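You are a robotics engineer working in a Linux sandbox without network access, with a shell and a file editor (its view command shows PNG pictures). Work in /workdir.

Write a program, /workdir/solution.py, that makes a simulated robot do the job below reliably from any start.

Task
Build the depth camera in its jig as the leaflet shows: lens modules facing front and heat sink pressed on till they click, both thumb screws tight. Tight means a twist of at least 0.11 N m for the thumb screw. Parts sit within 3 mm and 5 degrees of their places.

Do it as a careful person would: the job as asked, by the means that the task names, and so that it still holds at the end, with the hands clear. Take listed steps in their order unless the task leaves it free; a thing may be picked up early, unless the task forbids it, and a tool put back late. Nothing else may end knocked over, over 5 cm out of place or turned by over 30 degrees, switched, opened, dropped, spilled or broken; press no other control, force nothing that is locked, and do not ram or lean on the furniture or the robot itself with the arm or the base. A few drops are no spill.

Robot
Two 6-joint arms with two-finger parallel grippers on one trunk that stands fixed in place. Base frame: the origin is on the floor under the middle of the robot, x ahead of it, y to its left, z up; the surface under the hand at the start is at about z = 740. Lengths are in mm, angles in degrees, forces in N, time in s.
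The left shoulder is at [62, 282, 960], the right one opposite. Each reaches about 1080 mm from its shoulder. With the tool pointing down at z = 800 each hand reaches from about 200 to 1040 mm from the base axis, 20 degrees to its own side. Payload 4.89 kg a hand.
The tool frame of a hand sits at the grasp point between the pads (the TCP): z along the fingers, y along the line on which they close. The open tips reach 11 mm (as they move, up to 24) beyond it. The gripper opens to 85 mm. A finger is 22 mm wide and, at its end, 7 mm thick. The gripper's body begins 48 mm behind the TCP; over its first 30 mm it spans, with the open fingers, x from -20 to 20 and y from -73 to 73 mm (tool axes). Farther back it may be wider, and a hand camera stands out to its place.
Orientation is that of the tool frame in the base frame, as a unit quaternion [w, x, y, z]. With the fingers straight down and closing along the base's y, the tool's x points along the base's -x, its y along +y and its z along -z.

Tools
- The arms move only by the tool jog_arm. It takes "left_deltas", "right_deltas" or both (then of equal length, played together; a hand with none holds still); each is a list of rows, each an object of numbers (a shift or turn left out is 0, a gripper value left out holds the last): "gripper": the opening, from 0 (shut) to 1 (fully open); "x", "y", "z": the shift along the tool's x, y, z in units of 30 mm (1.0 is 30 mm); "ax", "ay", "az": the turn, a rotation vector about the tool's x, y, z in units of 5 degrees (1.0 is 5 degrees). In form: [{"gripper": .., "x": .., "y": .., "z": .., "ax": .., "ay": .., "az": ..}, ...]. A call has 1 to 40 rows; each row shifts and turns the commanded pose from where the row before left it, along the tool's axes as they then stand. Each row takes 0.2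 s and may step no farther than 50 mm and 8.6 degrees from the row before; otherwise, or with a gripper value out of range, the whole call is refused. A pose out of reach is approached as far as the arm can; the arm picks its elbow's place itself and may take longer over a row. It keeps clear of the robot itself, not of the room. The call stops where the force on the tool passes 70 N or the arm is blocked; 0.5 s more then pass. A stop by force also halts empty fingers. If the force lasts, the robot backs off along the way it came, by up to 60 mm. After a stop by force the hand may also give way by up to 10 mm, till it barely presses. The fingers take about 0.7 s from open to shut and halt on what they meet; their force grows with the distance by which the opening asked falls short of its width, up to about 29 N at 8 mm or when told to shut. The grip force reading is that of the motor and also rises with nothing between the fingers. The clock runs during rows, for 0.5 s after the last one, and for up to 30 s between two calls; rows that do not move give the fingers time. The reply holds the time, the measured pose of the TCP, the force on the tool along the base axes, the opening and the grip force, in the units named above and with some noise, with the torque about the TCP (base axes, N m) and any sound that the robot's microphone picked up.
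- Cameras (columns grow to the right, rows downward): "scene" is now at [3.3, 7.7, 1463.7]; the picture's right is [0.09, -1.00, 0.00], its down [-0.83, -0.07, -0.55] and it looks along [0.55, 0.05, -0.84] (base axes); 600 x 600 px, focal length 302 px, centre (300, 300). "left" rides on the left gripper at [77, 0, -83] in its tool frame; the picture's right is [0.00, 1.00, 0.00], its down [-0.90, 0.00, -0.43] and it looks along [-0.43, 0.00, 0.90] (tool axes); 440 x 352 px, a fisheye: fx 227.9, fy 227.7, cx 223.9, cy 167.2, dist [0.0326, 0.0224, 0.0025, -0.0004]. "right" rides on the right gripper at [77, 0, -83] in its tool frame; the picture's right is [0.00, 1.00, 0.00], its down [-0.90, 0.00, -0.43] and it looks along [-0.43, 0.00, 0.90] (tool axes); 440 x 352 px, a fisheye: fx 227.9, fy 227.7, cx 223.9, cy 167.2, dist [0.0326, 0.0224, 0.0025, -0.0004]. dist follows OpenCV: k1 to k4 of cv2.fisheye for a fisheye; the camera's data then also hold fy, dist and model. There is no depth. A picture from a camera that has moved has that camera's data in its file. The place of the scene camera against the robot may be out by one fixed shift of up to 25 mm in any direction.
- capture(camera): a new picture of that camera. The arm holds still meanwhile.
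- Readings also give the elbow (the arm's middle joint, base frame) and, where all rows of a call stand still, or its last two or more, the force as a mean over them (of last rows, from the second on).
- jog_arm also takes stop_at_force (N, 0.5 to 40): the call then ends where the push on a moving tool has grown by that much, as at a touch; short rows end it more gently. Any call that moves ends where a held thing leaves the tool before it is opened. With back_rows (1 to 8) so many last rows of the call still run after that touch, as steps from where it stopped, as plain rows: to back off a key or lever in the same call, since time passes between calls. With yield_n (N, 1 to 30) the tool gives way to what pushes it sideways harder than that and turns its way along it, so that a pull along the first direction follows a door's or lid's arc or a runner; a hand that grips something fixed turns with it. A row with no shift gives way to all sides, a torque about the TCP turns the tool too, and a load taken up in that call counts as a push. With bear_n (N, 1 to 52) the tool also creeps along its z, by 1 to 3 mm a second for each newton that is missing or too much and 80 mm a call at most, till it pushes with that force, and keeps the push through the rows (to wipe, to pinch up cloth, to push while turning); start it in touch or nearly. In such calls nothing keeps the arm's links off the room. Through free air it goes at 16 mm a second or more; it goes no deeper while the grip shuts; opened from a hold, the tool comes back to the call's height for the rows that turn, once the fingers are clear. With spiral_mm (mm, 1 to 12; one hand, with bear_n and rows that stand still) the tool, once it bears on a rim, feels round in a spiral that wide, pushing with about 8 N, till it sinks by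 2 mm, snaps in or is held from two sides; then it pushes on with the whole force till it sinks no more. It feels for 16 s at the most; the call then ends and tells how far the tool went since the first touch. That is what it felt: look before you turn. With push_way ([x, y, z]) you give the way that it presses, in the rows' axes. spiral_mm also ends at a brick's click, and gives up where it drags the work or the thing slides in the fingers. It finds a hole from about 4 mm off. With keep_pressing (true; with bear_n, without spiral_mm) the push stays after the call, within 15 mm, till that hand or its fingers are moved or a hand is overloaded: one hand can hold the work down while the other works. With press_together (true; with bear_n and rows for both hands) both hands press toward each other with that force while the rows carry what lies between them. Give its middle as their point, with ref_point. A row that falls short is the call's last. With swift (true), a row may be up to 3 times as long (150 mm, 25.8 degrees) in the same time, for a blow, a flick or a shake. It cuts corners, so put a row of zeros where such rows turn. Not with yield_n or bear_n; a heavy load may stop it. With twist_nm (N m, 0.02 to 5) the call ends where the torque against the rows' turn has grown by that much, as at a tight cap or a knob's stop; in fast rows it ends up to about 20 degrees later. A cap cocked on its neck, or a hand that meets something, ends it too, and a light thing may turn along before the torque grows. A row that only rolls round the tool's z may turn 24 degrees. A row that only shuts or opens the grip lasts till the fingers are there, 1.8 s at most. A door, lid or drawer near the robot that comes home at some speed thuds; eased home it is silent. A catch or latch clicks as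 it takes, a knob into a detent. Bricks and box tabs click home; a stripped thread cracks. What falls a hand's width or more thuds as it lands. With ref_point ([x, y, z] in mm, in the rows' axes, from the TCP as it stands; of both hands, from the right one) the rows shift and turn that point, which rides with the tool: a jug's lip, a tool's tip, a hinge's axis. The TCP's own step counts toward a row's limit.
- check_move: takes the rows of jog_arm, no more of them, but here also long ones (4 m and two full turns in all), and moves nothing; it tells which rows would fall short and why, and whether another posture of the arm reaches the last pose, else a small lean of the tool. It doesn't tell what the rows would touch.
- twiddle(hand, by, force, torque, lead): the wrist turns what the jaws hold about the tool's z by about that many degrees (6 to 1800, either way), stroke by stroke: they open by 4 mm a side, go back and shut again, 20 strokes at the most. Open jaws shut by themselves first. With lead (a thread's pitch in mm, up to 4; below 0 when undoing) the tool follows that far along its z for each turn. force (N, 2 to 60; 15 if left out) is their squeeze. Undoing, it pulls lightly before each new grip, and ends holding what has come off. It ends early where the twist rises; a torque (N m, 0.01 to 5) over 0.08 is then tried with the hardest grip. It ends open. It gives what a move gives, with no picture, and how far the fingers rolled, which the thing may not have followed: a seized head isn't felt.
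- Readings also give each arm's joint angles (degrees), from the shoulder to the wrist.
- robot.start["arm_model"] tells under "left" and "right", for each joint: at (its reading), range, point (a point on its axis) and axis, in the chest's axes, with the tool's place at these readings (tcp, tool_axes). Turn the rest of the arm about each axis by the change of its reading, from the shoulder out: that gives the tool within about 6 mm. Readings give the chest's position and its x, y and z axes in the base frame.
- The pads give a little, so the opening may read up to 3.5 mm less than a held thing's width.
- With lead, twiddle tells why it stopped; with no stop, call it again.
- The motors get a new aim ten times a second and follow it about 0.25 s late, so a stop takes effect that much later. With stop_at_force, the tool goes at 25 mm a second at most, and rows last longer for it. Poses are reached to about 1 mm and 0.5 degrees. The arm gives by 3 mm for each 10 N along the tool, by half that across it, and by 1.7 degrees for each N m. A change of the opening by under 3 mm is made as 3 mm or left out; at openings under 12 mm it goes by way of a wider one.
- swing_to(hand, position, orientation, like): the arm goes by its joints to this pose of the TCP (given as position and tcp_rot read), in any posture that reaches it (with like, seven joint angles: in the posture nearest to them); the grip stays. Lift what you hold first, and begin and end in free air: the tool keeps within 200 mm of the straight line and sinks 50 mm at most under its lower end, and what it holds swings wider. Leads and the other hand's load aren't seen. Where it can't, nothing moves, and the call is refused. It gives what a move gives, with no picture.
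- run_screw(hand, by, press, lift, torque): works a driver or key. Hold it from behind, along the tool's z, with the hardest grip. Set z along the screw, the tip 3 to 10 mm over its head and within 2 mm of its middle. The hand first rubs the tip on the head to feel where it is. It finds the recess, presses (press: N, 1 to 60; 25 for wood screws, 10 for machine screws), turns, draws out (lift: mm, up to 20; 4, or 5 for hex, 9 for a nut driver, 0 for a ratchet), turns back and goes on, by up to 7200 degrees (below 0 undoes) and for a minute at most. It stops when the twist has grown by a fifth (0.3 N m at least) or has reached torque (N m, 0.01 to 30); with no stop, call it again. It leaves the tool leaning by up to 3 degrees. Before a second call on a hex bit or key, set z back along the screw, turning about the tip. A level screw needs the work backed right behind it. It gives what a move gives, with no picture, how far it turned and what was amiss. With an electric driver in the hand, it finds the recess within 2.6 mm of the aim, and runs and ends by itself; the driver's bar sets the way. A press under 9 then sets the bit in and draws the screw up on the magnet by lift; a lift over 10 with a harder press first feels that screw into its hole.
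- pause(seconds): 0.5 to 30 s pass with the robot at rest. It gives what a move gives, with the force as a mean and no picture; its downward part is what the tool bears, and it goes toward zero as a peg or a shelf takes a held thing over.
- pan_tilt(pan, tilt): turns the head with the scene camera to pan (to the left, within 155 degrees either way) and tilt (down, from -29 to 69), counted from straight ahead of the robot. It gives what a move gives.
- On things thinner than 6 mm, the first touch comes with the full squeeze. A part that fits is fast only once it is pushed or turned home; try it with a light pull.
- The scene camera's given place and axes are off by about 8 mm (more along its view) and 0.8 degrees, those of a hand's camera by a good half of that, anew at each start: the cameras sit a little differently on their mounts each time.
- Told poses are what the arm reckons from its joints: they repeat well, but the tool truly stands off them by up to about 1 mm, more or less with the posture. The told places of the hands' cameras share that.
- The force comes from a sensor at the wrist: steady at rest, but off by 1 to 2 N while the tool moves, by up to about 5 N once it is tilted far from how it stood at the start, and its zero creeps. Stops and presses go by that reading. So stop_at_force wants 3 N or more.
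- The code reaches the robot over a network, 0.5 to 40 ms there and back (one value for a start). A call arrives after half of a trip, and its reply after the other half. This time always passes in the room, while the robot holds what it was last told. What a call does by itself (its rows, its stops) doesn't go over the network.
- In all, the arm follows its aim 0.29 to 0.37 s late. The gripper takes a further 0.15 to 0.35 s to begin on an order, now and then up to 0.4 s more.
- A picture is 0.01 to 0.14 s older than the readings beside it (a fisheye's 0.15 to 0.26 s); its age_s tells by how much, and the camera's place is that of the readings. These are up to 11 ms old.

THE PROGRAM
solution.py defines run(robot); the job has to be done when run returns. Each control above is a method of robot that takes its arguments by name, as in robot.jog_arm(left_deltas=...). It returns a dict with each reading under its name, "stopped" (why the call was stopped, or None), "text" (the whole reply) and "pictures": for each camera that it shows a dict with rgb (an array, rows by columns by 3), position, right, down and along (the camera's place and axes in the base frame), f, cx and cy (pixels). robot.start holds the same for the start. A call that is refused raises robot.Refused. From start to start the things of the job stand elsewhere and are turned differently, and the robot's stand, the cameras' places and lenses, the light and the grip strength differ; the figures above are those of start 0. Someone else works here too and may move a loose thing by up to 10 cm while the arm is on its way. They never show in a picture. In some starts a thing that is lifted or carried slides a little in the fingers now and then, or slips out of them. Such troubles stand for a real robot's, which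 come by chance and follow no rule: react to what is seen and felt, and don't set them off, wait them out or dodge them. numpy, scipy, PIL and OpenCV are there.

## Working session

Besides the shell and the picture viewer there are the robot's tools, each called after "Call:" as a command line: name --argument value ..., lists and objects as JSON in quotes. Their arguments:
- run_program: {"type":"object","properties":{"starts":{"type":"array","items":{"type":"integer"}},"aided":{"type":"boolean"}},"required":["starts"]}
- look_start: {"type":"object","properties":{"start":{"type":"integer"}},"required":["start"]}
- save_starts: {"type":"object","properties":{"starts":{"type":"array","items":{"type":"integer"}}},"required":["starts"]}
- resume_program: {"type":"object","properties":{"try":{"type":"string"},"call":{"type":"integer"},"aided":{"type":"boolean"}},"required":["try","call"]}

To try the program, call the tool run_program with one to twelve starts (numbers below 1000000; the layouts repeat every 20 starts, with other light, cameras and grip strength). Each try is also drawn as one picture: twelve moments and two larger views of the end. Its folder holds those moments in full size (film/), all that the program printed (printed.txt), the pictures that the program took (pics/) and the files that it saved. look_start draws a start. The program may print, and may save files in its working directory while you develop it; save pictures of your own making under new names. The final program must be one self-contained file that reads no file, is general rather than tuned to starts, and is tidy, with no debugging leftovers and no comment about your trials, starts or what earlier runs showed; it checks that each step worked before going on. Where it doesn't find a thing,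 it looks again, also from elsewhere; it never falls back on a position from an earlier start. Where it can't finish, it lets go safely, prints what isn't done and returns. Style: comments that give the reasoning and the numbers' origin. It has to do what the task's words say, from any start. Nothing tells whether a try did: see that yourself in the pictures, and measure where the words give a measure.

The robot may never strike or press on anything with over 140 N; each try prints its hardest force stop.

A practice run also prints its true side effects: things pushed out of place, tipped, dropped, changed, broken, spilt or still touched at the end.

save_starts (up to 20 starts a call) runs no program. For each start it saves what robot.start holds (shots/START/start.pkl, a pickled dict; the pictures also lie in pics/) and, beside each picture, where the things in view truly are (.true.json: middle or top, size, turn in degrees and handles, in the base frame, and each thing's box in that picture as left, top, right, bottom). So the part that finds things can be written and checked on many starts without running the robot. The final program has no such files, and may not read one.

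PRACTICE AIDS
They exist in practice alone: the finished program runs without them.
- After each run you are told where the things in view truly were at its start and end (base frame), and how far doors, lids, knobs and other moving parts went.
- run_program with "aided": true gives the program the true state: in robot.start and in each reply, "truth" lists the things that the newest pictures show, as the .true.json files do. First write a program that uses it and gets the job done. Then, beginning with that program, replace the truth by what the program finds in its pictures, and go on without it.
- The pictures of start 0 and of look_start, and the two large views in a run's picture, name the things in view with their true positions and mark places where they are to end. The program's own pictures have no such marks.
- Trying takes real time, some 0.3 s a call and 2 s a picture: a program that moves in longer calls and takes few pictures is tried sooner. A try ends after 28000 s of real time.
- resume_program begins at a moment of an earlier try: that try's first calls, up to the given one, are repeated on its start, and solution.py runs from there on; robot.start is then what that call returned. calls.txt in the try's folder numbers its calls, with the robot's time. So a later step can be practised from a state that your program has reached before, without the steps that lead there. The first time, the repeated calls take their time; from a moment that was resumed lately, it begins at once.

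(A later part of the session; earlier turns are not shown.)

```bash
cd /workdir && cat build.sh && wc -l src/*.py dev/*.py
```

```text
#!/bin/bash
# build.sh [extra dev files]: solution.py = src/* + extras
cd /workdir; cat src/*.py "$@" > solution.py; python3 -m py_compile solution.py
    90 src/a_geom.py
   168 src/b_shape.py
   164 src/c_parts.py
   196 src/d_view.py
   147 src/e_find.py
   137 src/f_arm.py
   180 src/g_table.py
   223 src/h_bench.py
   114 src/i_plan.py
   219 src/j_job.py
    44 dev/base.py
    11 dev/c1.py
    32 dev/c10.py
    22 dev/c11.py
    19 dev/c12.py
    23 dev/c13.py
    38 dev/c2.py
     8 dev/c3.py
    10 dev/c4.py
    16 dev/c5.py
    11 dev/c6.py
    17 dev/c7.py
    23 dev/c8.py
    10 dev/c9.py
   114 dev/core0.py
    50 dev/data.py
    33 dev/dbg.py
    17 dev/e1.py
    38 dev/e2.py
    37 dev/e3.py
    16 dev/k.py
     6 dev/logs.py
    37 dev/m1.py
    28 dev/m2.py
    20 dev/m3.py
    74 dev/m4.py
    15 dev/m5.py
    33 dev/m6.py
    50 dev/m7.py
    79 dev/t1.py
    46 dev/t2.py
    35 dev/t3.py
    19 dev/t4.py
    37 dev/tl.py
  2706 total
```

```bash
cd /workdir && cat src/a_geom.py src/b_shape.py src/c_parts.py
```

```text
from collections import namedtuple
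from functools import cached_property, lru_cache

import cv2
import numpy as np
from scipy import ndimage
from scipy.spatial.transform import Rotation

# ---------------------------------------------------------------------------
# Poses are 4 x 4 matrices in mm; angles are in degrees.
# ---------------------------------------------------------------------------
X, Y, UP = np.eye(3)


def unit(v):
    v = np.asarray(v, float)
    return v / np.maximum(np.linalg.norm(v, axis=-1, keepdims=True), 1e-12)


def pose(position=(0, 0, 0), axes=None):
    T = np.eye(4)
    T[:3, 3] = position
    if axes is not None:
        T[:3, :3] = axes
    return T


def shift(x=0.0, y=0.0, z=0.0):
    return pose((x, y, z))


def turn(x=0.0, y=0.0, z=0.0):
    """The pose that turns by the rotation vector (x, y, z)."""
    return pose(axes=cv2.Rodrigues(np.radians([x, y, z], dtype=float))[0])


def motion(six):
    """The pose of three shifts and a rotation vector."""
    return shift(*six[:3]) @ turn(*six[3:])


def around(point, T):
    """The turn T, made about that point."""
    return shift(*point) @ T @ shift(*np.negative(point))


def inv(T):
    return pose(-T[:3, :3].T @ T[:3, 3], T[:3, :3].T)


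def apply(T, points):
    return np.asarray(points, float) @ T[:3, :3].T + T[:3, 3]


def rotvec(T):
    return Rotation.from_matrix(T[:3, :3]).as_rotvec(degrees=True)


def apart(A, B):
    """The distance and the angle between two poses."""
    return np.linalg.norm(A[:3, 3] - B[:3, 3]), np.linalg.norm(rotvec(inv(A) @ B))


def angle(a, b):
    return np.degrees(np.arccos(np.clip(unit(a) @ unit(b), -1, 1)))


def heading(v):
    return np.degrees(np.arctan2(v[1], v[0]))


def wrap(a):
    return (a + 180) % 360 - 180


def level(bearing):
    """The horizontal unit vector of that heading."""
    return np.array([np.cos(np.radians(bearing)), np.sin(np.radians(bearing)), 0.0])


def tipping(a, b):
    """The shortest turn, as a rotation vector, that takes direction a to b."""
    return unit(np.cross(a, b)) * angle(a, b)


def frame(position, z, y):
    """The pose whose z axis is z and whose y axis is as near to y as can be."""
    z = unit(z)
    x = unit(np.cross(y, z))
    return pose(position, np.stack([x, np.cross(z, x), z], 1))


# ---------------------------------------------------------------------------
# Shapes: the edges and colours that a camera sees of a thing, and the solids that it is made of.
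# ---------------------------------------------------------------------------
SIGHT_LINES = unit(np.random.default_rng(0).normal(size=(400, 3)))    # about 10 degrees apart


def spokes_round(axis, n):
    t = 2 * np.pi * np.arange(n)[:, None] / n
    return np.cos(t) * np.eye(3)[(axis + 1) % 3] + np.sin(t) * np.eye(3)[(axis + 2) % 3]


class Shape:
    """Points along edges, painted patches of surface, and the boxes and rods that block a view or a finger."""

    def __init__(self, spacing=2.0, grain=4.0):
        self.spacing, self.grain = spacing, grain
        self.points, self.tangents = np.zeros((0, 3)), np.zeros((0, 3))
        self.boxes, self.rods, self.patches = [], [], []

    def count(self, length):
        return max(1, int(round(length / self.spacing)))

    def add(self, points, tangents):
        self.points = np.vstack([self.points, points])
        self.tangents = np.vstack([self.tangents, np.broadcast_to(tangents, points.shape)])

    def line(self, a, b):
        a, b = np.array(a, float), np.array(b, float)
        length = np.linalg.norm(b - a)
        margin = min(1.0 / length, 0.4)    # corners blur into each other: keep 1 mm off them
        n = self.count(length)
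        t = margin + (1 - 2 * margin) * (np.arange(n) + 0.5) / n
        self.add(a + t[:, None] * (b - a), (b - a) / length)

    def loop(self, corners):
        for a, b in zip(corners, corners[1:] + corners[:1]):
            self.line(a, b)

    def rectangle(self, x0, x1, y0, y1, z):
        self.loop([(x0, y0, z), (x1, y0, z), (x1, y1, z), (x0, y1, z)])

    def circle(self, centre, radius, axis=2, above=-2.0):
        spokes = spokes_round(axis, max(10, self.count(2 * np.pi * radius)))
        spokes = spokes[spokes[:, 2] > above]
        self.add(centre + radius * spokes, np.cross(np.eye(3)[axis], spokes))

    def steps(self, a, b):
        n = max(1, int(round((b - a) / self.grain)))
        return a + (b - a) * (np.arange(n) + 0.5) / n

    def face(self, low, high, axis, side, paint):
        """Paints the lower (side -1) or upper (1) face across that axis of the box from low to high."""
        ticks = [self.steps(a, b) for a, b in zip(low, high)]
        ticks[axis] = [high[axis] if side > 0 else low[axis]]
        points = np.stack(np.meshgrid(*ticks), -1).reshape(-1, 3)
        area = np.prod(np.delete(np.subtract(high, low), axis)) / len(points)
        self.patches += [(p, side * area * np.eye(3)[axis], paint) for p in points]

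    def box(self, x0, x1, y0, y1, z0, z1, edges="top sides foot", paint=None):
        (x0, x1), (y0, y1) = sorted((x0, x1)), sorted((y0, y1))
        self.boxes.append([(x0, y0, z0), (x1, y1, z1)])
        for axis in range(3 if paint else 0):
            for side in (-1, 1):
                self.face(*self.boxes[-1], axis, side, paint)
        if "top" in edges:
            self.rectangle(x0, x1, y0, y1, z1)
        if "foot" in edges:
            self.rectangle(x0, x1, y0, y1, z0)
        if "sides" in edges:
            for x in (x0, x1):
                for y in (y0, y1):
                    self.line((x, y, z0), (x, y, z1))

    def rod(self, start, length, radius, axis=2, edges="top sides foot", paint=None):
        start, along = np.array(start, float), np.eye(3)[axis]
        self.rods.append((start, length, radius, axis, self.count(length) if "sides" in edges else 0))
        if "foot" in edges:
            self.circle(start, radius, axis)
        if "top" in edges:
            self.circle(start + length * along, radius, axis)
        if paint:
            spokes, heights = spokes_round(axis, max(8, int(7 * radius / self.grain))), self.steps(0, length)
            wall, end = 2 * np.pi * radius * length / len(spokes) / len(heights), np.pi * radius ** 2 / len(spokes) / 2
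            for spoke in spokes:
                self.patches += [(start + radius * spoke + h * along, wall * spoke, paint) for h in heights]
                for r in (0.5 * radius, 0.87 * radius):    # two rings of equal area
                    self.patches += [(start + r * spoke, -end * along, paint),
                                     (start + r * spoke + length * along, end * along, paint)]

    @cached_property
    def skin(self):
        """The patches that lie open: their places, their outward normals as long as their areas, their paints."""
        points, normals, paints = (np.array(column) for column in zip(*self.patches))
        bare = self.distance(points + 0.2 * unit(normals)) > 0
        return points[bare].astype(np.float32), normals[bare].astype(np.float32), paints[bare]

    @cached_property
    def skin_in_sight(self):
        """For each of SIGHT_LINES, which patches of the skin are not hidden by the shape itself."""
        return np.array([~self.hides(self.skin[0], self.centre + 200 * line) for line in SIGHT_LINES])

    @cached_property
    def hull(self):
        """Points along the edges of the solids, to measure how near they come to another shape."""
        wire = Shape(3.0)
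        for (x0, y0, z0), (x1, y1, z1) in self.boxes:
            wire.box(x0, x1, y0, y1, z0, z1)
            wire.add(np.array(np.meshgrid((x0, x1), (y0, y1), (z0, z1))).reshape(3, -1).T, UP)
        for start, length, radius, axis, _ in self.rods:
            wire.rod(start, length, radius, axis)
        return wire.points

    @cached_property
    def centre(self):
        return (self.hull.min(0) + self.hull.max(0)) / 2

    @cached_property
    def radius(self):
        return np.linalg.norm(self.hull - self.centre, axis=1).max()

    def distance(self, points):
        """How far each point is from the solids; below 0 inside them."""
        beyond = [np.maximum(np.subtract(low, points), points - high) for low, high in self.boxes]
        for start, length, radius, axis, _ in self.rods:
            p = points - start
            beyond.append(np.stack([np.linalg.norm(np.delete(p, axis, 1), axis=1) - radius,
                                    np.abs(p[:, axis] - length / 2) - length / 2], 1))
        return np.min([np.linalg.norm(np.maximum(b, 0), axis=1) + np.minimum(b.max(1), 0) for b in beyond], 0)

    def edges(self, eye):
        """All edge points and directions, with the outlines of the rods as seen from eye."""
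        points, tangents = [self.points], [self.tangents]
        for start, length, radius, axis, n in self.rods:
            along = np.eye(3)[axis]
            to_eye = (eye - start) * (1 - along)
            c = min(radius / max(np.linalg.norm(to_eye), 1e-6), 1.0)
            spine = start + along * (1 + (length - 2) * (np.arange(n)[:, None] + 0.5) / max(n, 1))
            for side in (-1, 1):
                out = c * unit(to_eye) + side * np.sqrt(1 - c * c) * np.cross(along, unit(to_eye))
                points.append(spine + radius * out)
                tangents.append(np.tile(along, (n, 1)))
        return np.vstack(points), np.vstack(tangents)

    def hides(self, points, eye, grow=-0.05):
        """Which of the points lie behind the solids, each grown by that much, as seen from eye."""
        d = eye - points
        d = np.where(np.abs(d) < 1e-9, 1e-9, d)
        hidden = np.zeros(len(points), bool)
        if self.boxes:
            b = np.array(self.boxes, float)
            t0 = (b[:, 0, None] - grow - points) / d
            t1 = (b[:, 1, None] + grow - points) / d
            enter, leave = np.minimum(t0, t1).max(2), np.maximum(t0, t1).min(2)
            hidden |= ((enter < leave) & (leave > 0) & (enter < 1)).any(0)
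        for start, length, radius, axis, _ in self.rods:
            across = [i for i in range(3) if i != axis]
            p, q = (points - start)[:, across], d[:, across]
            a, b = (q * q).sum(1), (p * q).sum(1)
            square = b * b - a * ((p * p).sum(1) - (radius + grow) ** 2)
            root = np.sqrt(np.maximum(square, 0))
            t0 = (start[axis] - grow - points[:, axis]) / d[:, axis]
            t1 = (start[axis] + length + grow - points[:, axis]) / d[:, axis]
            enter = np.maximum((-b - root) / a, np.minimum(t0, t1))
            leave = np.minimum((root - b) / a, np.maximum(t0, t1))
            hidden |= (square > 0) & (enter < leave) & (leave > 0) & (enter < 1)
        return hidden


# ---------------------------------------------------------------------------
# The things. All sizes were measured on the parts with the hand cameras.
# Each part's frame is that of the finished camera seen from its front: x to the
# right, y to the back, z up.
# ---------------------------------------------------------------------------
BENCH_Z = 740.0      # the task's figure for the bench top
PAD_Z = 745.0        # the foam pads are 5 mm thick
JIG_Z = 750.0        # the jig's plate is 10 mm thick

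CASE_FLOOR, CASE_TOP = 4.0, 36.0
POSTS = [(-40.0, 48.0), (40.0, 48.0)]
SOCKETS = {"red": (-30.0, -27.0), "yellow": (0.0, -27.0), "blue": (30.0, -27.0), "heat sink": (0.0, 27.0)}
BOARD_TOP, CAN_TOP = 2.0, 16.0
BOARD_IN_CASE = shift(0, -7, 8)     # the board's holes (y = 29) on the case's pins (y = 22)
PLATE_IN_CASE = shift(0, -56.1, CASE_FLOOR)
COVER_IN_CASE = shift(0, 0, CASE_TOP + 4)
HEAD_RADIUS, HEAD_HEIGHT, SHAFT_LENGTH = 9.0, 13.5, 9.3


def case_shape():
    """The case with its jig; the origin is the middle of the case's underside."""
    s = Shape(3.0, 12.0)
    s.box(-51.5, 51.5, -61, 61, 0, CASE_FLOOR, "", "beige")
    s.box(-51.5, 51.5, 58.3, 61, 0, CASE_TOP, "", "beige")
    s.loop([(x, y, CASE_TOP) for x, y in [(-51.4, -60.9), (-51.4, 60.9), (51.4, 60.9), (51.4, -60.9),
                                          (48.6, -60.9), (48.6, 58.1), (-48.6, 58.1), (-48.6, -60.9)]])
    s.line((-48, 58.1, CASE_FLOOR), (48, 58.1, CASE_FLOOR))
    s.box(-76.7, 76.7, -83.4, 83.4, -10, -0.3, "top")
    for k in (-1, 1):
        s.box(k * 48.6, k * 51.4, -60.9, 60.9, 0, CASE_TOP, "", "beige")
        s.line((k * 48.6, -50, CASE_FLOOR), (k * 48.6, 58, CASE_FLOOR))
        s.rod((k * 40, 48.1, CASE_FLOOR), CASE_TOP - CASE_FLOOR, 5.75, paint="yellow")
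        s.circle((k * 40, 48.1, CASE_TOP), 2.6)
        for y0, y1 in ((-60.9, -58.7), (-53.5, -51.3)):
            s.box(k * 43.7, k * 48.6, y0, y1, CASE_FLOOR, 33.8, "top")
        for j in (-1, 1):
            s.line((k * 51.4, j * 60.9, 10), (k * 51.4, j * 60.9, CASE_TOP))
            s.circle((k * 69.1, j * 76.1, -0.3), 4.9)
            s.box(k * 30, k * 52, j * 61.5, j * 71.5, -0.3, 2.5, "", "black")
            s.box(k * 52, k * 62, j * 35, j * 71.5, -0.3, 8, "", "black")
    return s


def pad_shape(side):
    """The origin is the middle of the top. The left pad has rails, the right one tubes and the plate's holder."""
    s = Shape(4.0, 12.0)
    s.box(-115, 115, -100, 100, BENCH_Z - PAD_Z, 0, "top")
    s.face(*s.boxes[-1], 2, 1, "pink")
    if side == "left":
        for x in (19.5, 69.5):
            s.box(x - 3.5, x + 3.5, 2, 86, 0, 8, "top")
    else:
        s.box(-81, 21, -80.5, -69.5, 0, 8, "top")
        for y in (0, 60):
            s.rod((75, y, 0), 16, 10)
    return s


def board_shape():
    """The origin is the middle of the board's underside. The metal can is its handle."""
    s = Shape(2.5, 6.0)
    s.box(-41.8, 41.8, -40.8, 40.8, 0, BOARD_TOP, "top")
    s.face(*s.boxes[-1], 2, 1, "green")
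    s.box(-19.8, 19.8, -1.8, 9.7, BOARD_TOP, CAN_TOP - 0.3, "top sides")
    s.face(*s.boxes[-1], 2, 1, "grey")
    s.box(-8.2, 8.2, 19.8, 34.2, BOARD_TOP, 2.5, "top")
    for k in (-1, 1):
        s.circle((k * 33, 29, BOARD_TOP), 2.65)
    for name, (x, y) in SOCKETS.items():
        a, b = (18.55, 9.55) if name == "heat sink" else (9.55, 8.55)
        for wall in (0, 1.95):
            s.rectangle(x - a - wall, x + a + wall, y - b - wall, y + b + wall, 4.6)
        for k in (-1, 1):
            for wall in ((x + k * a, x + k * (a + 1.95), y - b, y + b), (x - a, x + a, y + k * b, y + k * (b + 1.95))):
                s.box(*wall, BOARD_TOP, 4.5, "")
                s.face(*s.boxes[-1], 2, 1, "black" if name == "heat sink" else name)
    return s


def lens_shape(paint):
    """The origin is the middle of the foot; the barrel points to -y. Only its chamfer tells the foot from a flank."""
    s = Shape(1.5, 4.0)
    s.box(-9, 9, -8, 8, 2, 19, paint=paint)
    s.box(-7.9, 7.9, -6.9, 6.9, 0, 2, "foot", paint)
    s.rod((0, -13, 10.8), 5, 5.75, axis=1, paint="black")
    return s


def sink_shape():
    """The origin is the middle of the foot; five fins run along x. Its flanks mirror whatever it stands on."""
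    s = Shape(2.0, 4.0)
    s.box(-17.9, 17.9, -9, 9, 0, 17.7, "top sides", "odd")
    s.face(*s.boxes[-1], 2, 1, "fins")
    for y in np.arange(-7.1, 8, 2.03):
        s.line((-17, y, 17.7), (17, y, 17.7))
    return s


def plate_shape():
    """The origin is the middle of the lower edge."""
    s = Shape(2.0, 5.0)
    s.box(-47.4, 47.4, -1.85, 1.85, 3.2, 27, "")
    s.box(-44.2, 44.2, -1.85, 1.85, 0, 30.2, "", "teal")
    # The three windows show no teal, nor does the strip that stands in the holder.
    s.patches = [(p, *rest) for p, *rest in s.patches
                 if p[2] > 8 and min(np.hypot(p[0] - x, p[2] - 14) for x in (-30, 0, 30)) > 9.5]
    outline = [(-44.2, 0), (-47.4, 3.2), (-47.4, 27), (-44.2, 30.2), (44.2, 30.2), (47.4, 27), (47.4, 3.2), (44.2, 0)]
    for y in (-1.85, 1.85):
        s.loop([(x, y, z) for x, z in outline])
        for x in (-30, 0, 30):
            s.circle((x, y, 13.6), 9.5, axis=1, above=0.7)    # lower down, the window's wall blurs its edge
    for x, z in outline:
        s.line((x, -1.85, z), (x, 1.85, z))
    return s


def cover_shape():
    """The origin is the middle of the upper face; a rim under the cover fits into the case."""
    s = Shape(3.0, 8.0)
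    s.box(-51.3, 51.3, -60.9, 60.9, -4, 0, "top")
    s.face(*s.boxes[-1], 2, 1, "beige")
    s.box(-7.35, 7.35, -33.6, 29.1, 0, 11.6)
    s.face(*s.boxes[-1], 2, 1, "beige")
    for x, y in POSTS:
        s.circle((x, y, 0), 3.0)
        s.circle((x, y, 0), 3.0)    # twice, for only the holes tell the back from the front
    return s


def screw_shape():
    """The origin is where the shaft meets the head; z points out of the head."""
    s = Shape(1.5, 3.5)
    # The head's rims and the tip are rounded: their edges show 0.9 mm short of the ends.
    s.rod((0, 0, 0.9), HEAD_HEIGHT - 1.7, HEAD_RADIUS, paint="black")
    s.rod((0, 0, 0.9 - SHAFT_LENGTH), SHAFT_LENGTH, 2.3, edges="sides foot", paint="steel")
    return s


def tip_reach(gap):
    """How far the finger tips stand beyond the TCP: they swing on 57.5 mm links, from 11 mm (open) to 24."""
    return np.sqrt(57.5 ** 2 - (gap / 2 - 5.5) ** 2) - 33.0


@lru_cache(maxsize=64)
def hand_shape(gap, camera=False):
    """The gripper in its tool frame. Its edges are those of the pads that face the camera."""
    s, tip = Shape(1.5), tip_reach(gap)
    for k in (-1, 1):
        inner, outer = k * (gap / 2 + 1.4), k * (gap / 2 + 6.6)
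        s.loop([(11, inner, tip - 3.9), (11, outer, tip - 3.9), (11, outer, tip - 37.9), (11, inner, tip - 37.9)])
        s.box(-11, 11, k * gap / 2, k * (gap / 2 + 7), tip - 38, tip, "")
        s.box(-8, 8, k * gap / 2, k * (gap / 2 + 13), tip - 38, tip - 6, "")
        s.box(-13, 13, k * gap / 2, k * (gap / 2 + 20), tip - 50, tip - 34, "")
        s.box(-19, 19, k * (gap / 2 + 1), k * (gap / 2 + 32), -60, tip - 45, "")
    s.box(-20, 20, -73, 73, -90, -52, "")
    s.box(-60, 40, -45, 45, -150, -75, "")
    if camera:
        s.box(40, 100, -25, 25, -130, -76, "")
    return s


CASE = case_shape()
```

```bash
cd /workdir && cat src/d_view.py src/e_find.py
```

```text
# ---------------------------------------------------------------------------
# Pictures, and fitting shapes to their edges.
# ---------------------------------------------------------------------------
MOUNT = frame((77, 0, -83), (-0.430, 0, 0.903), (-0.903, 0, -0.430))    # a hand's camera in its tool frame

# A paint is told by the log ratios of red and of blue to green, after dividing by the bench's grey. Light and
# shade move it along a line: the table gives the two ends and the scatter round it, as measured in the pictures.
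PAINTS = {"red": ((0.5, 0), (1.2, -0.07), 0.15), "yellow": ((0.2, -0.5), (0.25, -1.3), 0.15),
          "blue": ((-0.05, 0.35), (-0.5, 0.55), 0.12), "green": ((-0.15, -0.13), (-0.8, -0.48), 0.1),
          "teal": ((-0.12, 0.06), (-0.6, 0.12), 0.06), "beige": ((0.06, -0.07), (0.08, -0.16), 0.04),
          "pink": ((0.2, 0.025), (0.35, 0.02), 0.07), "grey": ((0, 0), (0, 0.02), 0.09),
          "black": ((0, 0), (0.1, 0.02), 0.13)}


def bench_colour(rgb):
    """The commonest of the nearly neutral colours in a picture."""
    pixels = cv2.blur(rgb.astype(np.float32), (5, 5))[::3, ::3].reshape(-1, 3)
    pixels = pixels[(pixels.min(1) > 70) & (pixels.max(1) < 245)]
    tints = np.log(pixels[:, [0, 2]] / pixels[:, [1]])
    counts = ndimage.gaussian_filter(np.histogram2d(*tints.T, 40, [[-0.2, 0.2]] * 2)[0], 1)
    commonest = np.array(np.unravel_index(counts.argmax(), counts.shape)) / 100 - 0.195
    return np.median(pixels[np.linalg.norm(tints - commonest, axis=1) < 0.025], 0)


class View:
    """One picture of a hand camera, with all that tells where it was taken from."""

    def __init__(self, picture, arm):
        self.rgb = picture["rgb"]
        # Scaled to one mean brightness, so that edge strengths mean the same in any light.
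        self.image = self.rgb.astype(np.float32) * np.float32(140 / max(np.percentile(self.rgb, 70), 20))
        self.size = np.array(self.rgb.shape[1::-1])
        self.focal = np.array([picture["f"], picture["fy"]])
        self.centre = np.array([picture["cx"], picture["cy"]])
        self.dist = np.asarray(picture["dist"], float)
        self.told = frame(picture["position"] + arm.offset, picture["along"], picture["down"])
        self.tool = self.told @ inv(MOUNT)
        self.arm, self.gap = arm, arm.gap
        self.hand = hand_shape(round(arm.gap, 1))

    @property
    def pose(self):
        return self.told @ self.arm.mount_error

    def pixels(self, local):
        """Points in the camera's own frame to pixels, by OpenCV's fisheye model."""
        r = np.maximum(np.hypot(local[..., 0], local[..., 1]), 1e-9)
        t = np.arctan2(r, local[..., 2])
        bent = t * np.polyval([*self.dist[::-1], 1.0], t * t)
        return local[..., :2] * (bent / r)[..., None] * self.focal + self.centre

    def project(self, points):
        return self.pixels(apply(inv(self.pose), points))

    def rays(self, uv):
        m = (np.asarray(uv, float) - self.centre) / self.focal
        bent = np.maximum(np.linalg.norm(m, axis=-1), 1e-9)
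        t = bent
        for _ in range(10):
            t = bent / np.polyval([*self.dist[::-1], 1.0], t * t)
        local = np.concatenate([m * (np.sin(t) / bent)[..., None], np.cos(t)[..., None]], -1)
        return local @ self.pose[:3, :3].T

    def on_plane(self, uv, z):
        d, eye = self.rays(uv), self.pose[:3, 3]
        return eye + d * ((z - eye[2]) / np.minimum(d[..., 2], -1e-3))[..., None]

    def sees(self, points, others=(), margin=4):
        """Which points (base frame) are in the picture and hidden neither by the hand nor by the others."""
        uv, eye = self.project(points), self.pose[:3, 3]
        free = ((uv > margin) & (uv < self.size - 1 - margin)).all(1)
        for shape, T, grow in [(self.hand, self.tool, 1.2)] + [(s, T, -0.05) for s, T in others]:
            free &= ~shape.hides(apply(inv(T), points), apply(inv(T), eye), grow)
        return free

    @cached_property
    def open_pixels(self):
        """1 where the picture shows the room, 0 on the hand and along the border."""
        grid = np.stack(np.meshgrid(*(np.arange(1.5, n, 4) for n in self.size)), -1)
        to_tool = inv(self.tool) @ self.pose
        far = apply(inv(self.tool), self.pose[:3, 3] + 300 * self.rays(grid.reshape(-1, 2)))
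        free = ~self.hand.hides(far, to_tool[:3, 3], 3.0).reshape(grid.shape[:2])
        free = np.kron(free, np.ones((4, 4), np.float32))
        return np.pad(free[1:-1, 1:-1], 1)

    @cached_property
    def paints(self):
        """For each paint a map from 1 (the pixel has it) to -1 (it has not); 0 where nothing is known."""
        colour = cv2.GaussianBlur(self.rgb.astype(np.float32), (0, 0), 0.8) / np.float32(self.arm.white)
        logs = np.log(colour + 0.1)    # the 0.1 keeps the grain of dark pixels from looking like colour
        tint, light = logs[..., [0, 2]] - logs[..., [1]], colour.max(2)
        maps = {}
        for name, (a, b, scatter) in PAINTS.items():
            along = np.subtract(b, a)
            off = tint - a - np.clip((tint - a) @ along / (along @ along), 0, 1)[..., None] * along
            maps[name] = np.exp(-0.5 * (off ** 2).sum(2) / scatter ** 2)
        maps["black"] *= np.clip((0.68 - light) / 0.2, 0, 1)
        # Parts lie on the pads and hide them: only the bare bench speaks against a pad.
        maps["pink"] = 0.5 + 0.5 * (maps["pink"] - maps["grey"] * (1 - maps["beige"]) * (1 - maps["pink"]))
        # Bare metal has no colour of its own. It shows as grey that differs from the ground round it.
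        ground = cv2.medianBlur(self.rgb, 61) / np.float32(self.arm.white)
        maps["odd"] = np.clip(np.linalg.norm(colour - ground, axis=2) / 0.3, 0, 1)
        maps["steel"] = maps["grey"] * maps["odd"] * np.clip((light - 0.3) / 0.15, 0, 1)
        ripple = np.sqrt(cv2.GaussianBlur((light - cv2.GaussianBlur(light, (0, 0), 2)) ** 2, (0, 0), 2))
        maps["fins"] = cv2.GaussianBlur(maps["grey"] * np.maximum(maps["odd"], np.clip(ripple / 0.08, 0, 1))
                                        * np.clip((cv2.GaussianBlur(light, (0, 0), 2) - 0.4) / 0.15, 0, 1), (0, 0), 1)
        return {name: np.float32((2 * m - 1) * self.open_pixels) for name, m in maps.items()}

    def outline(self, shape, T, others=()):
        """The visible edge points of a shape: in its own frame, in the picture, and their directions there."""
        eye = apply(inv(T), self.pose[:3, 3])
        points, tangents = shape.edges(eye)
        placed = apply(T, points)
        uv = self.project(placed)
        d = self.project(apply(T, points + tangents)) - uv
        keep = np.linalg.norm(d, axis=1) > 0.3 * self.focal[0] / np.linalg.norm(eye)    # not seen end on
        if shape is not self.hand:
            keep &= ~shape.hides(points, eye) & self.sees(placed, others)
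        return points[keep], uv[keep], unit(d[keep])


def sample(image, uv, how=cv2.INTER_LINEAR):
    flat = np.asarray(uv, np.float32).reshape(-1, np.shape(uv)[-2], 2)
    values = cv2.remap(image, flat[..., 0], flat[..., 1], how, borderMode=cv2.BORDER_REPLICATE)
    return values.reshape(*np.shape(uv)[:-1], -1)


class Matches:
    """For each visible edge point of a shape, the colour step in the picture within reach pixels across it."""

    def __init__(self, view, shape, T, reach, others=()):
        self.view = view
        self.points, uv, along = view.outline(shape, T, others)
        self.normals = along[:, ::-1] * [-1, 1]
        self.offsets = self.weights = np.zeros(len(uv))
        self.found = uv
        if not len(uv):
            return
        s = np.arange(-reach - 1.5, reach + 1.51, 0.25)
        across = uv[:, None] + s[:, None] * self.normals[:, None]
        profile = sum(sample(view.image, across + k * along[:, None], cv2.INTER_CUBIC) for k in (-1.2, 0, 1.2)) / 3
        slope = np.linalg.norm(ndimage.gaussian_filter1d(profile, 2, axis=1, order=1) * 4, axis=2)
        before, here, after = slope[:, :-2], slope[:, 1:-1], slope[:, 2:]
        peaks = (here >= before) & (here > after) & (np.abs(s[1:-1]) <= reach)
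        merit = peaks * np.minimum(here, 25) * np.exp(-0.5 * (s[1:-1] / (0.6 * reach)) ** 2)
        best = np.arange(len(uv)), merit.argmax(1)
        a, b, c = before[best], here[best], after[best]
        # Grain alone makes steps of up to about 3 grey levels a pixel; from 15 on an edge is beyond doubt.
        self.weights = np.clip((b - 3) / 12, 0, 1) * (merit[best] > 0)
        top = s[1:-1][best[1]] + 0.125 * (a - c) / np.minimum(a - 2 * b + c, -1e-6)
        self.offsets = np.where(self.weights > 0, top, 0)
        self.found = uv + self.offsets[:, None] * self.normals

    def errors(self, in_camera):
        return ((self.view.pixels(apply(in_camera, self.points)) - self.found) * self.normals).sum(1)

    def agreement(self):
        return self.weights * np.exp(-0.5 * (self.offsets / 0.7) ** 2)


def improve(errors, x, weights, scale, sigmas):
    """One robust Gauss-Newton step on errors(x), with a pull of x towards zero as loose as sigmas."""
    e = errors(x)
    J = np.stack([(errors(x + 0.01 * d) - e) / 0.01 for d in np.eye(len(x))], 1)
    pull, step = 1 / np.asarray(sigmas, float) ** 2, np.zeros(len(x))
    for _ in range(5):
        w = weights / (1 + ((e + J @ step) / scale) ** 2) ** 2
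        step = -np.linalg.solve(J.T @ (J * w[:, None]) + np.diag(pull), J.T @ (w * e) + pull * x)
    return x + step


def fit(shape, guess, views, sigmas, reaches=(3, 2, 1.5, 1.2), others=(), about=None):
    """Moves a shape onto its edges in the views. Gives the pose and the share of the edges that agree.

    sigmas are the shifts and turns to be expected, in the frame about (the guess itself if none is given).
    """
    about = guess if about is None else about
    own, x = inv(about) @ guess, np.zeros(6)
    cameras = [inv(view.pose) @ about for view in views]
    for reach in reaches:
        sets = [Matches(view, shape, about @ motion(x) @ own, reach, others) for view in views]

        def errors(x):
            T = motion(x) @ own
            return np.concatenate([m.errors(camera @ T) for m, camera in zip(sets, cameras)])

        x = improve(errors, x, np.concatenate([m.weights for m in sets]), 0.5 * reach, sigmas)
    T = about @ motion(x) @ own
    return T, agreement(shape, T, views, others)


def agreement(shape, T, views, others=()):
    shares = np.concatenate([Matches(view, shape, T, 1.5, others).agreement() for view in views])
    return shares.sum() / (len(shares) + 8)    # a few chance hits on a mostly hidden shape must not count


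# ---------------------------------------------------------------------------
# Finding things: a colour tells roughly where, the painted skin how it lies, the edges exactly.
# ---------------------------------------------------------------------------
RANDOM = np.random.default_rng(0)


def spots(paint, size, views, height=BENCH_Z + 15):
    """The places on the bench where a patch of that paint and length stands out, best first."""
    cell = 3.0
    grid = np.stack(np.meshgrid(np.arange(250, 1050, cell), np.arange(-750, 750, cell), [height]), -1)[:, :, 0]
    found, seen = 0, 0
    for view in views:
        uv = view.project(grid)
        # Flat lines of sight smear every upright thing over the bench, so they count for little.
        weight = np.clip(unit(view.pose[:3, 3] - grid)[..., 2] - 0.55, 0, 0.3)
        found += weight * np.maximum(sample(view.paints[paint], uv)[..., 0], 0)
        seen += weight * sample(view.open_pixels, uv)[..., 0]
    share = ndimage.gaussian_filter(found / np.maximum(seen, 0.2), 0.25 * size / cell)
    # A lead or a long edge of the same colour goes on beyond the patch.
    ring = [ndimage.shift(share, spoke[:2] * (0.85 * size + 8) / cell, order=0) for spoke in spokes_round(2, 16)]
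    merit = share - 0.7 * np.max(ring, 0)
    peaks = (share == ndimage.maximum_filter(share, int(size / cell))) & (merit > 0.01)
    return list(grid[peaks][np.argsort(-merit[peaks])])


def evidence(shape, poses, views):
    """For each pose: the skin's area (mm2) that shows the right paint less that with a wrong one, and all in sight."""
    points, normals, paints = shape.skin
    names, layer = np.unique(paints, return_inverse=True)
    net = whole = 0
    for view in views:
        in_camera = np.float32(inv(view.pose) @ poses)
        axes = in_camera[:, :3, :3].transpose(0, 2, 1)
        local = points @ axes + in_camera[:, None, :3, 3]
        to_eye = -(axes @ in_camera[:, :3, 3:])[..., 0] - shape.centre
        area = np.maximum(-((normals @ axes) * unit(local)).sum(2), 0) * shape.skin_in_sight[(to_eye @ SIGHT_LINES.T).argmax(1)]
        uv = np.clip(view.pixels(local), 0, view.size - 1) + layer[:, None] * [0, view.size[1]]
        values = sample(np.vstack([view.paints[name] for name in names]), uv)[..., 0]
        net, whole = net + (area * values).sum(1), whole + (area * (values != 0)).sum(1)
    return net / len(views), whole / len(views)


def paint_share(shape, T, views):
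    """From 1, if all of the skin that is in sight shows its paint, to -1."""
    net, whole = evidence(shape, T[None], views)
    return net[0] / (whole[0] + 20)


def jittered(poses, centre, shifts, turns):
    """Each pose shifted, and turned about centre (in its own frame), at random along and about the base's axes."""
    new = poses.copy()
    spin = Rotation.from_rotvec(RANDOM.normal(size=(len(poses), 3)) * turns, degrees=True).as_matrix()
    new[:, :3, :3] = spin @ poses[:, :3, :3]
    new[:, :3, 3] += (poses[:, :3, :3] - new[:, :3, :3]) @ centre + RANDOM.normal(size=(len(poses), 3)) * shifts
    return new


def search(shape, spot, views, ups, tilt):
    """The best few poses near that spot, by evolution from random ones. ups are the shape's axes that may point up."""
    corners, centre, radius = shape.hull[::max(1, len(shape.hull) // 150)], shape.centre, shape.radius

    def merit(poses):
        # Nothing sinks into the bench, and little lies higher than the pads and their rails.
        foot = (poses[:, 2, :3] @ corners.T).min(1) + poses[:, 2, 3] - BENCH_Z
        return evidence(shape, poses, views)[0] - radius * (np.maximum(-1 - foot, 0) + 0.03 * np.maximum(foot - 5, 0))

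    poses = np.array([turn(z=RANDOM.uniform(0, 360)) @ inv(frame((0, 0, 0), ups[i % len(ups)], (0.6, 0.5, 0.4)))
                      for i in range(360)])
    poses[:, :3, 3] = spot - poses[:, :3, :3] @ centre
    poses = jittered(poses, centre, (0.15 * radius, 0.15 * radius, 2), (tilt / 2, tilt / 2, 0))
    merits = merit(poses)
    # Many lines of descent at first, so that look-alike poses are all tried; then fewer, with finer steps.
    for lines, step in ((36, 1.0), (18, 0.6), (9, 0.35), (4, 0.2)):
        best = np.argsort(-merits)[:lines]
        poses, merits = poses[best], merits[best]
        for _ in range(6):
            young = jittered(np.repeat(poses, 144 // lines, 0), centre, step * (1.5 + 0.04 * radius),
                             step * np.array([tilt / 3, tilt / 3, 9]))
            young_merits = merit(young).reshape(lines, -1)
            pick = young_merits.argmax(1)
            better = young_merits.max(1) > merits
            poses[better] = young.reshape(lines, -1, 4, 4)[better, pick[better]]
            merits = np.maximum(merits, young_merits.max(1))
    order = np.argsort(-merits)
    return poses[order], merits[order]


def settle(shape, guesses, views, others, tilt):
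    """The best edge fit from any of the guesses, and then from shaken copies of it: edges side by side can trap a fit."""
    def best(poses):
        return max((fit(shape, T, views, [3, 3, 3, tilt, tilt, 6], (4, 3, 2, 1.5, 1.2), others, shift(*apply(T, shape.centre)))
                    for T in poses), key=lambda result: result[1] + 0.5 * paint_share(shape, result[0], views))

    T = best(guesses)[0]
    shaken = jittered(np.array([T] * 5), shape.centre, (1.5, 1.5, 2), (tilt / 2, tilt / 2, 3))
    return best([T, shift(z=3) @ T, shift(z=-3) @ T, *shaken])


def find_pad(shape, views, places):
    """A pad lies flat on the bench, with its back away from the robot."""
    results = [(None, 0.0)]
    for place in places:
        for T in search(shape, place, views, [UP], 0)[0]:
            results += [fit(shape, shift(*T[:2, 3], PAD_Z) @ turn(z=(heading(T[:3, 0]) + way) % 180 - 180), views,
                            [10, 10, 0.5, 0.1, 0.1, 5], (8, 6, 4, 3, 2, 1.5)) for way in (0, 90)]
    return max(results, key=lambda result: result[1])


def find_case(view, places):
    """The case as one picture shows it, wherever the camera truly sits, and the share of its edges that agree."""
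    results = [(None, 0.0)]
    for place in places:
        T = search(CASE, place, [view], [UP], 0)[0][0]
        results += [fit(CASE, shift(*T[:2, 3], JIG_Z + off) @ turn(z=heading(T[:3, 0])), [view],
                        [10, 10, 10, 0.5, 0.5, 5], (6, 4, 3, 2, 1.5)) for off in (-8, 0, 8)]
    return max(results, key=lambda result: result[1])


def calibrate(arm, views, case):
    """Finds how the camera truly sits on the hand, and the case as this arm reckons it, from views of the case."""
    x = np.zeros(12)

    def errors(x):
        mount, T = motion(x[:6]), case @ motion(x[6:])
        return np.concatenate([m.errors(inv(m.view.told @ mount) @ T) for m in sets]
                              + [m.errors(inv(MOUNT @ mount)) for m in pads])

    def step(scale):
        # The task gives the mount's error as about 4 mm and half a degree.
        return improve(errors, x, np.concatenate([m.weights for m in sets] + [4 * m.weights for m in pads]),
                       scale, [4, 4, 6, 0.5, 0.5, 0.5, 20, 20, 1, 0.3, 0.3, 10])

    # The case has many edges side by side, so each picture is first matched by itself.
    sets = [Matches(view, CASE, find_case(view, [apply(case, (0, 0, 15))])[0], 1.5) for view in views]
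    pads = []
    for scale in (30, 8, 3, 1):
        x = step(scale)
    # Then the finger pads join in: they tie the camera to the grip.
    for reach in (6, 4, 3, 2, 1.5, 1.2):
        arm.mount_error = motion(x[:6])
        sets = [Matches(view, CASE, case @ motion(x[6:]), min(reach, 2)) for view in views]
        pads = [Matches(view, view.hand, view.tool, reach) for view in views]
        x = step(0.5 * reach)
    arm.mount_error, case = motion(x[:6]), case @ motion(x[6:])
    return case, min(agreement(CASE, case, [view]) for view in views)
```

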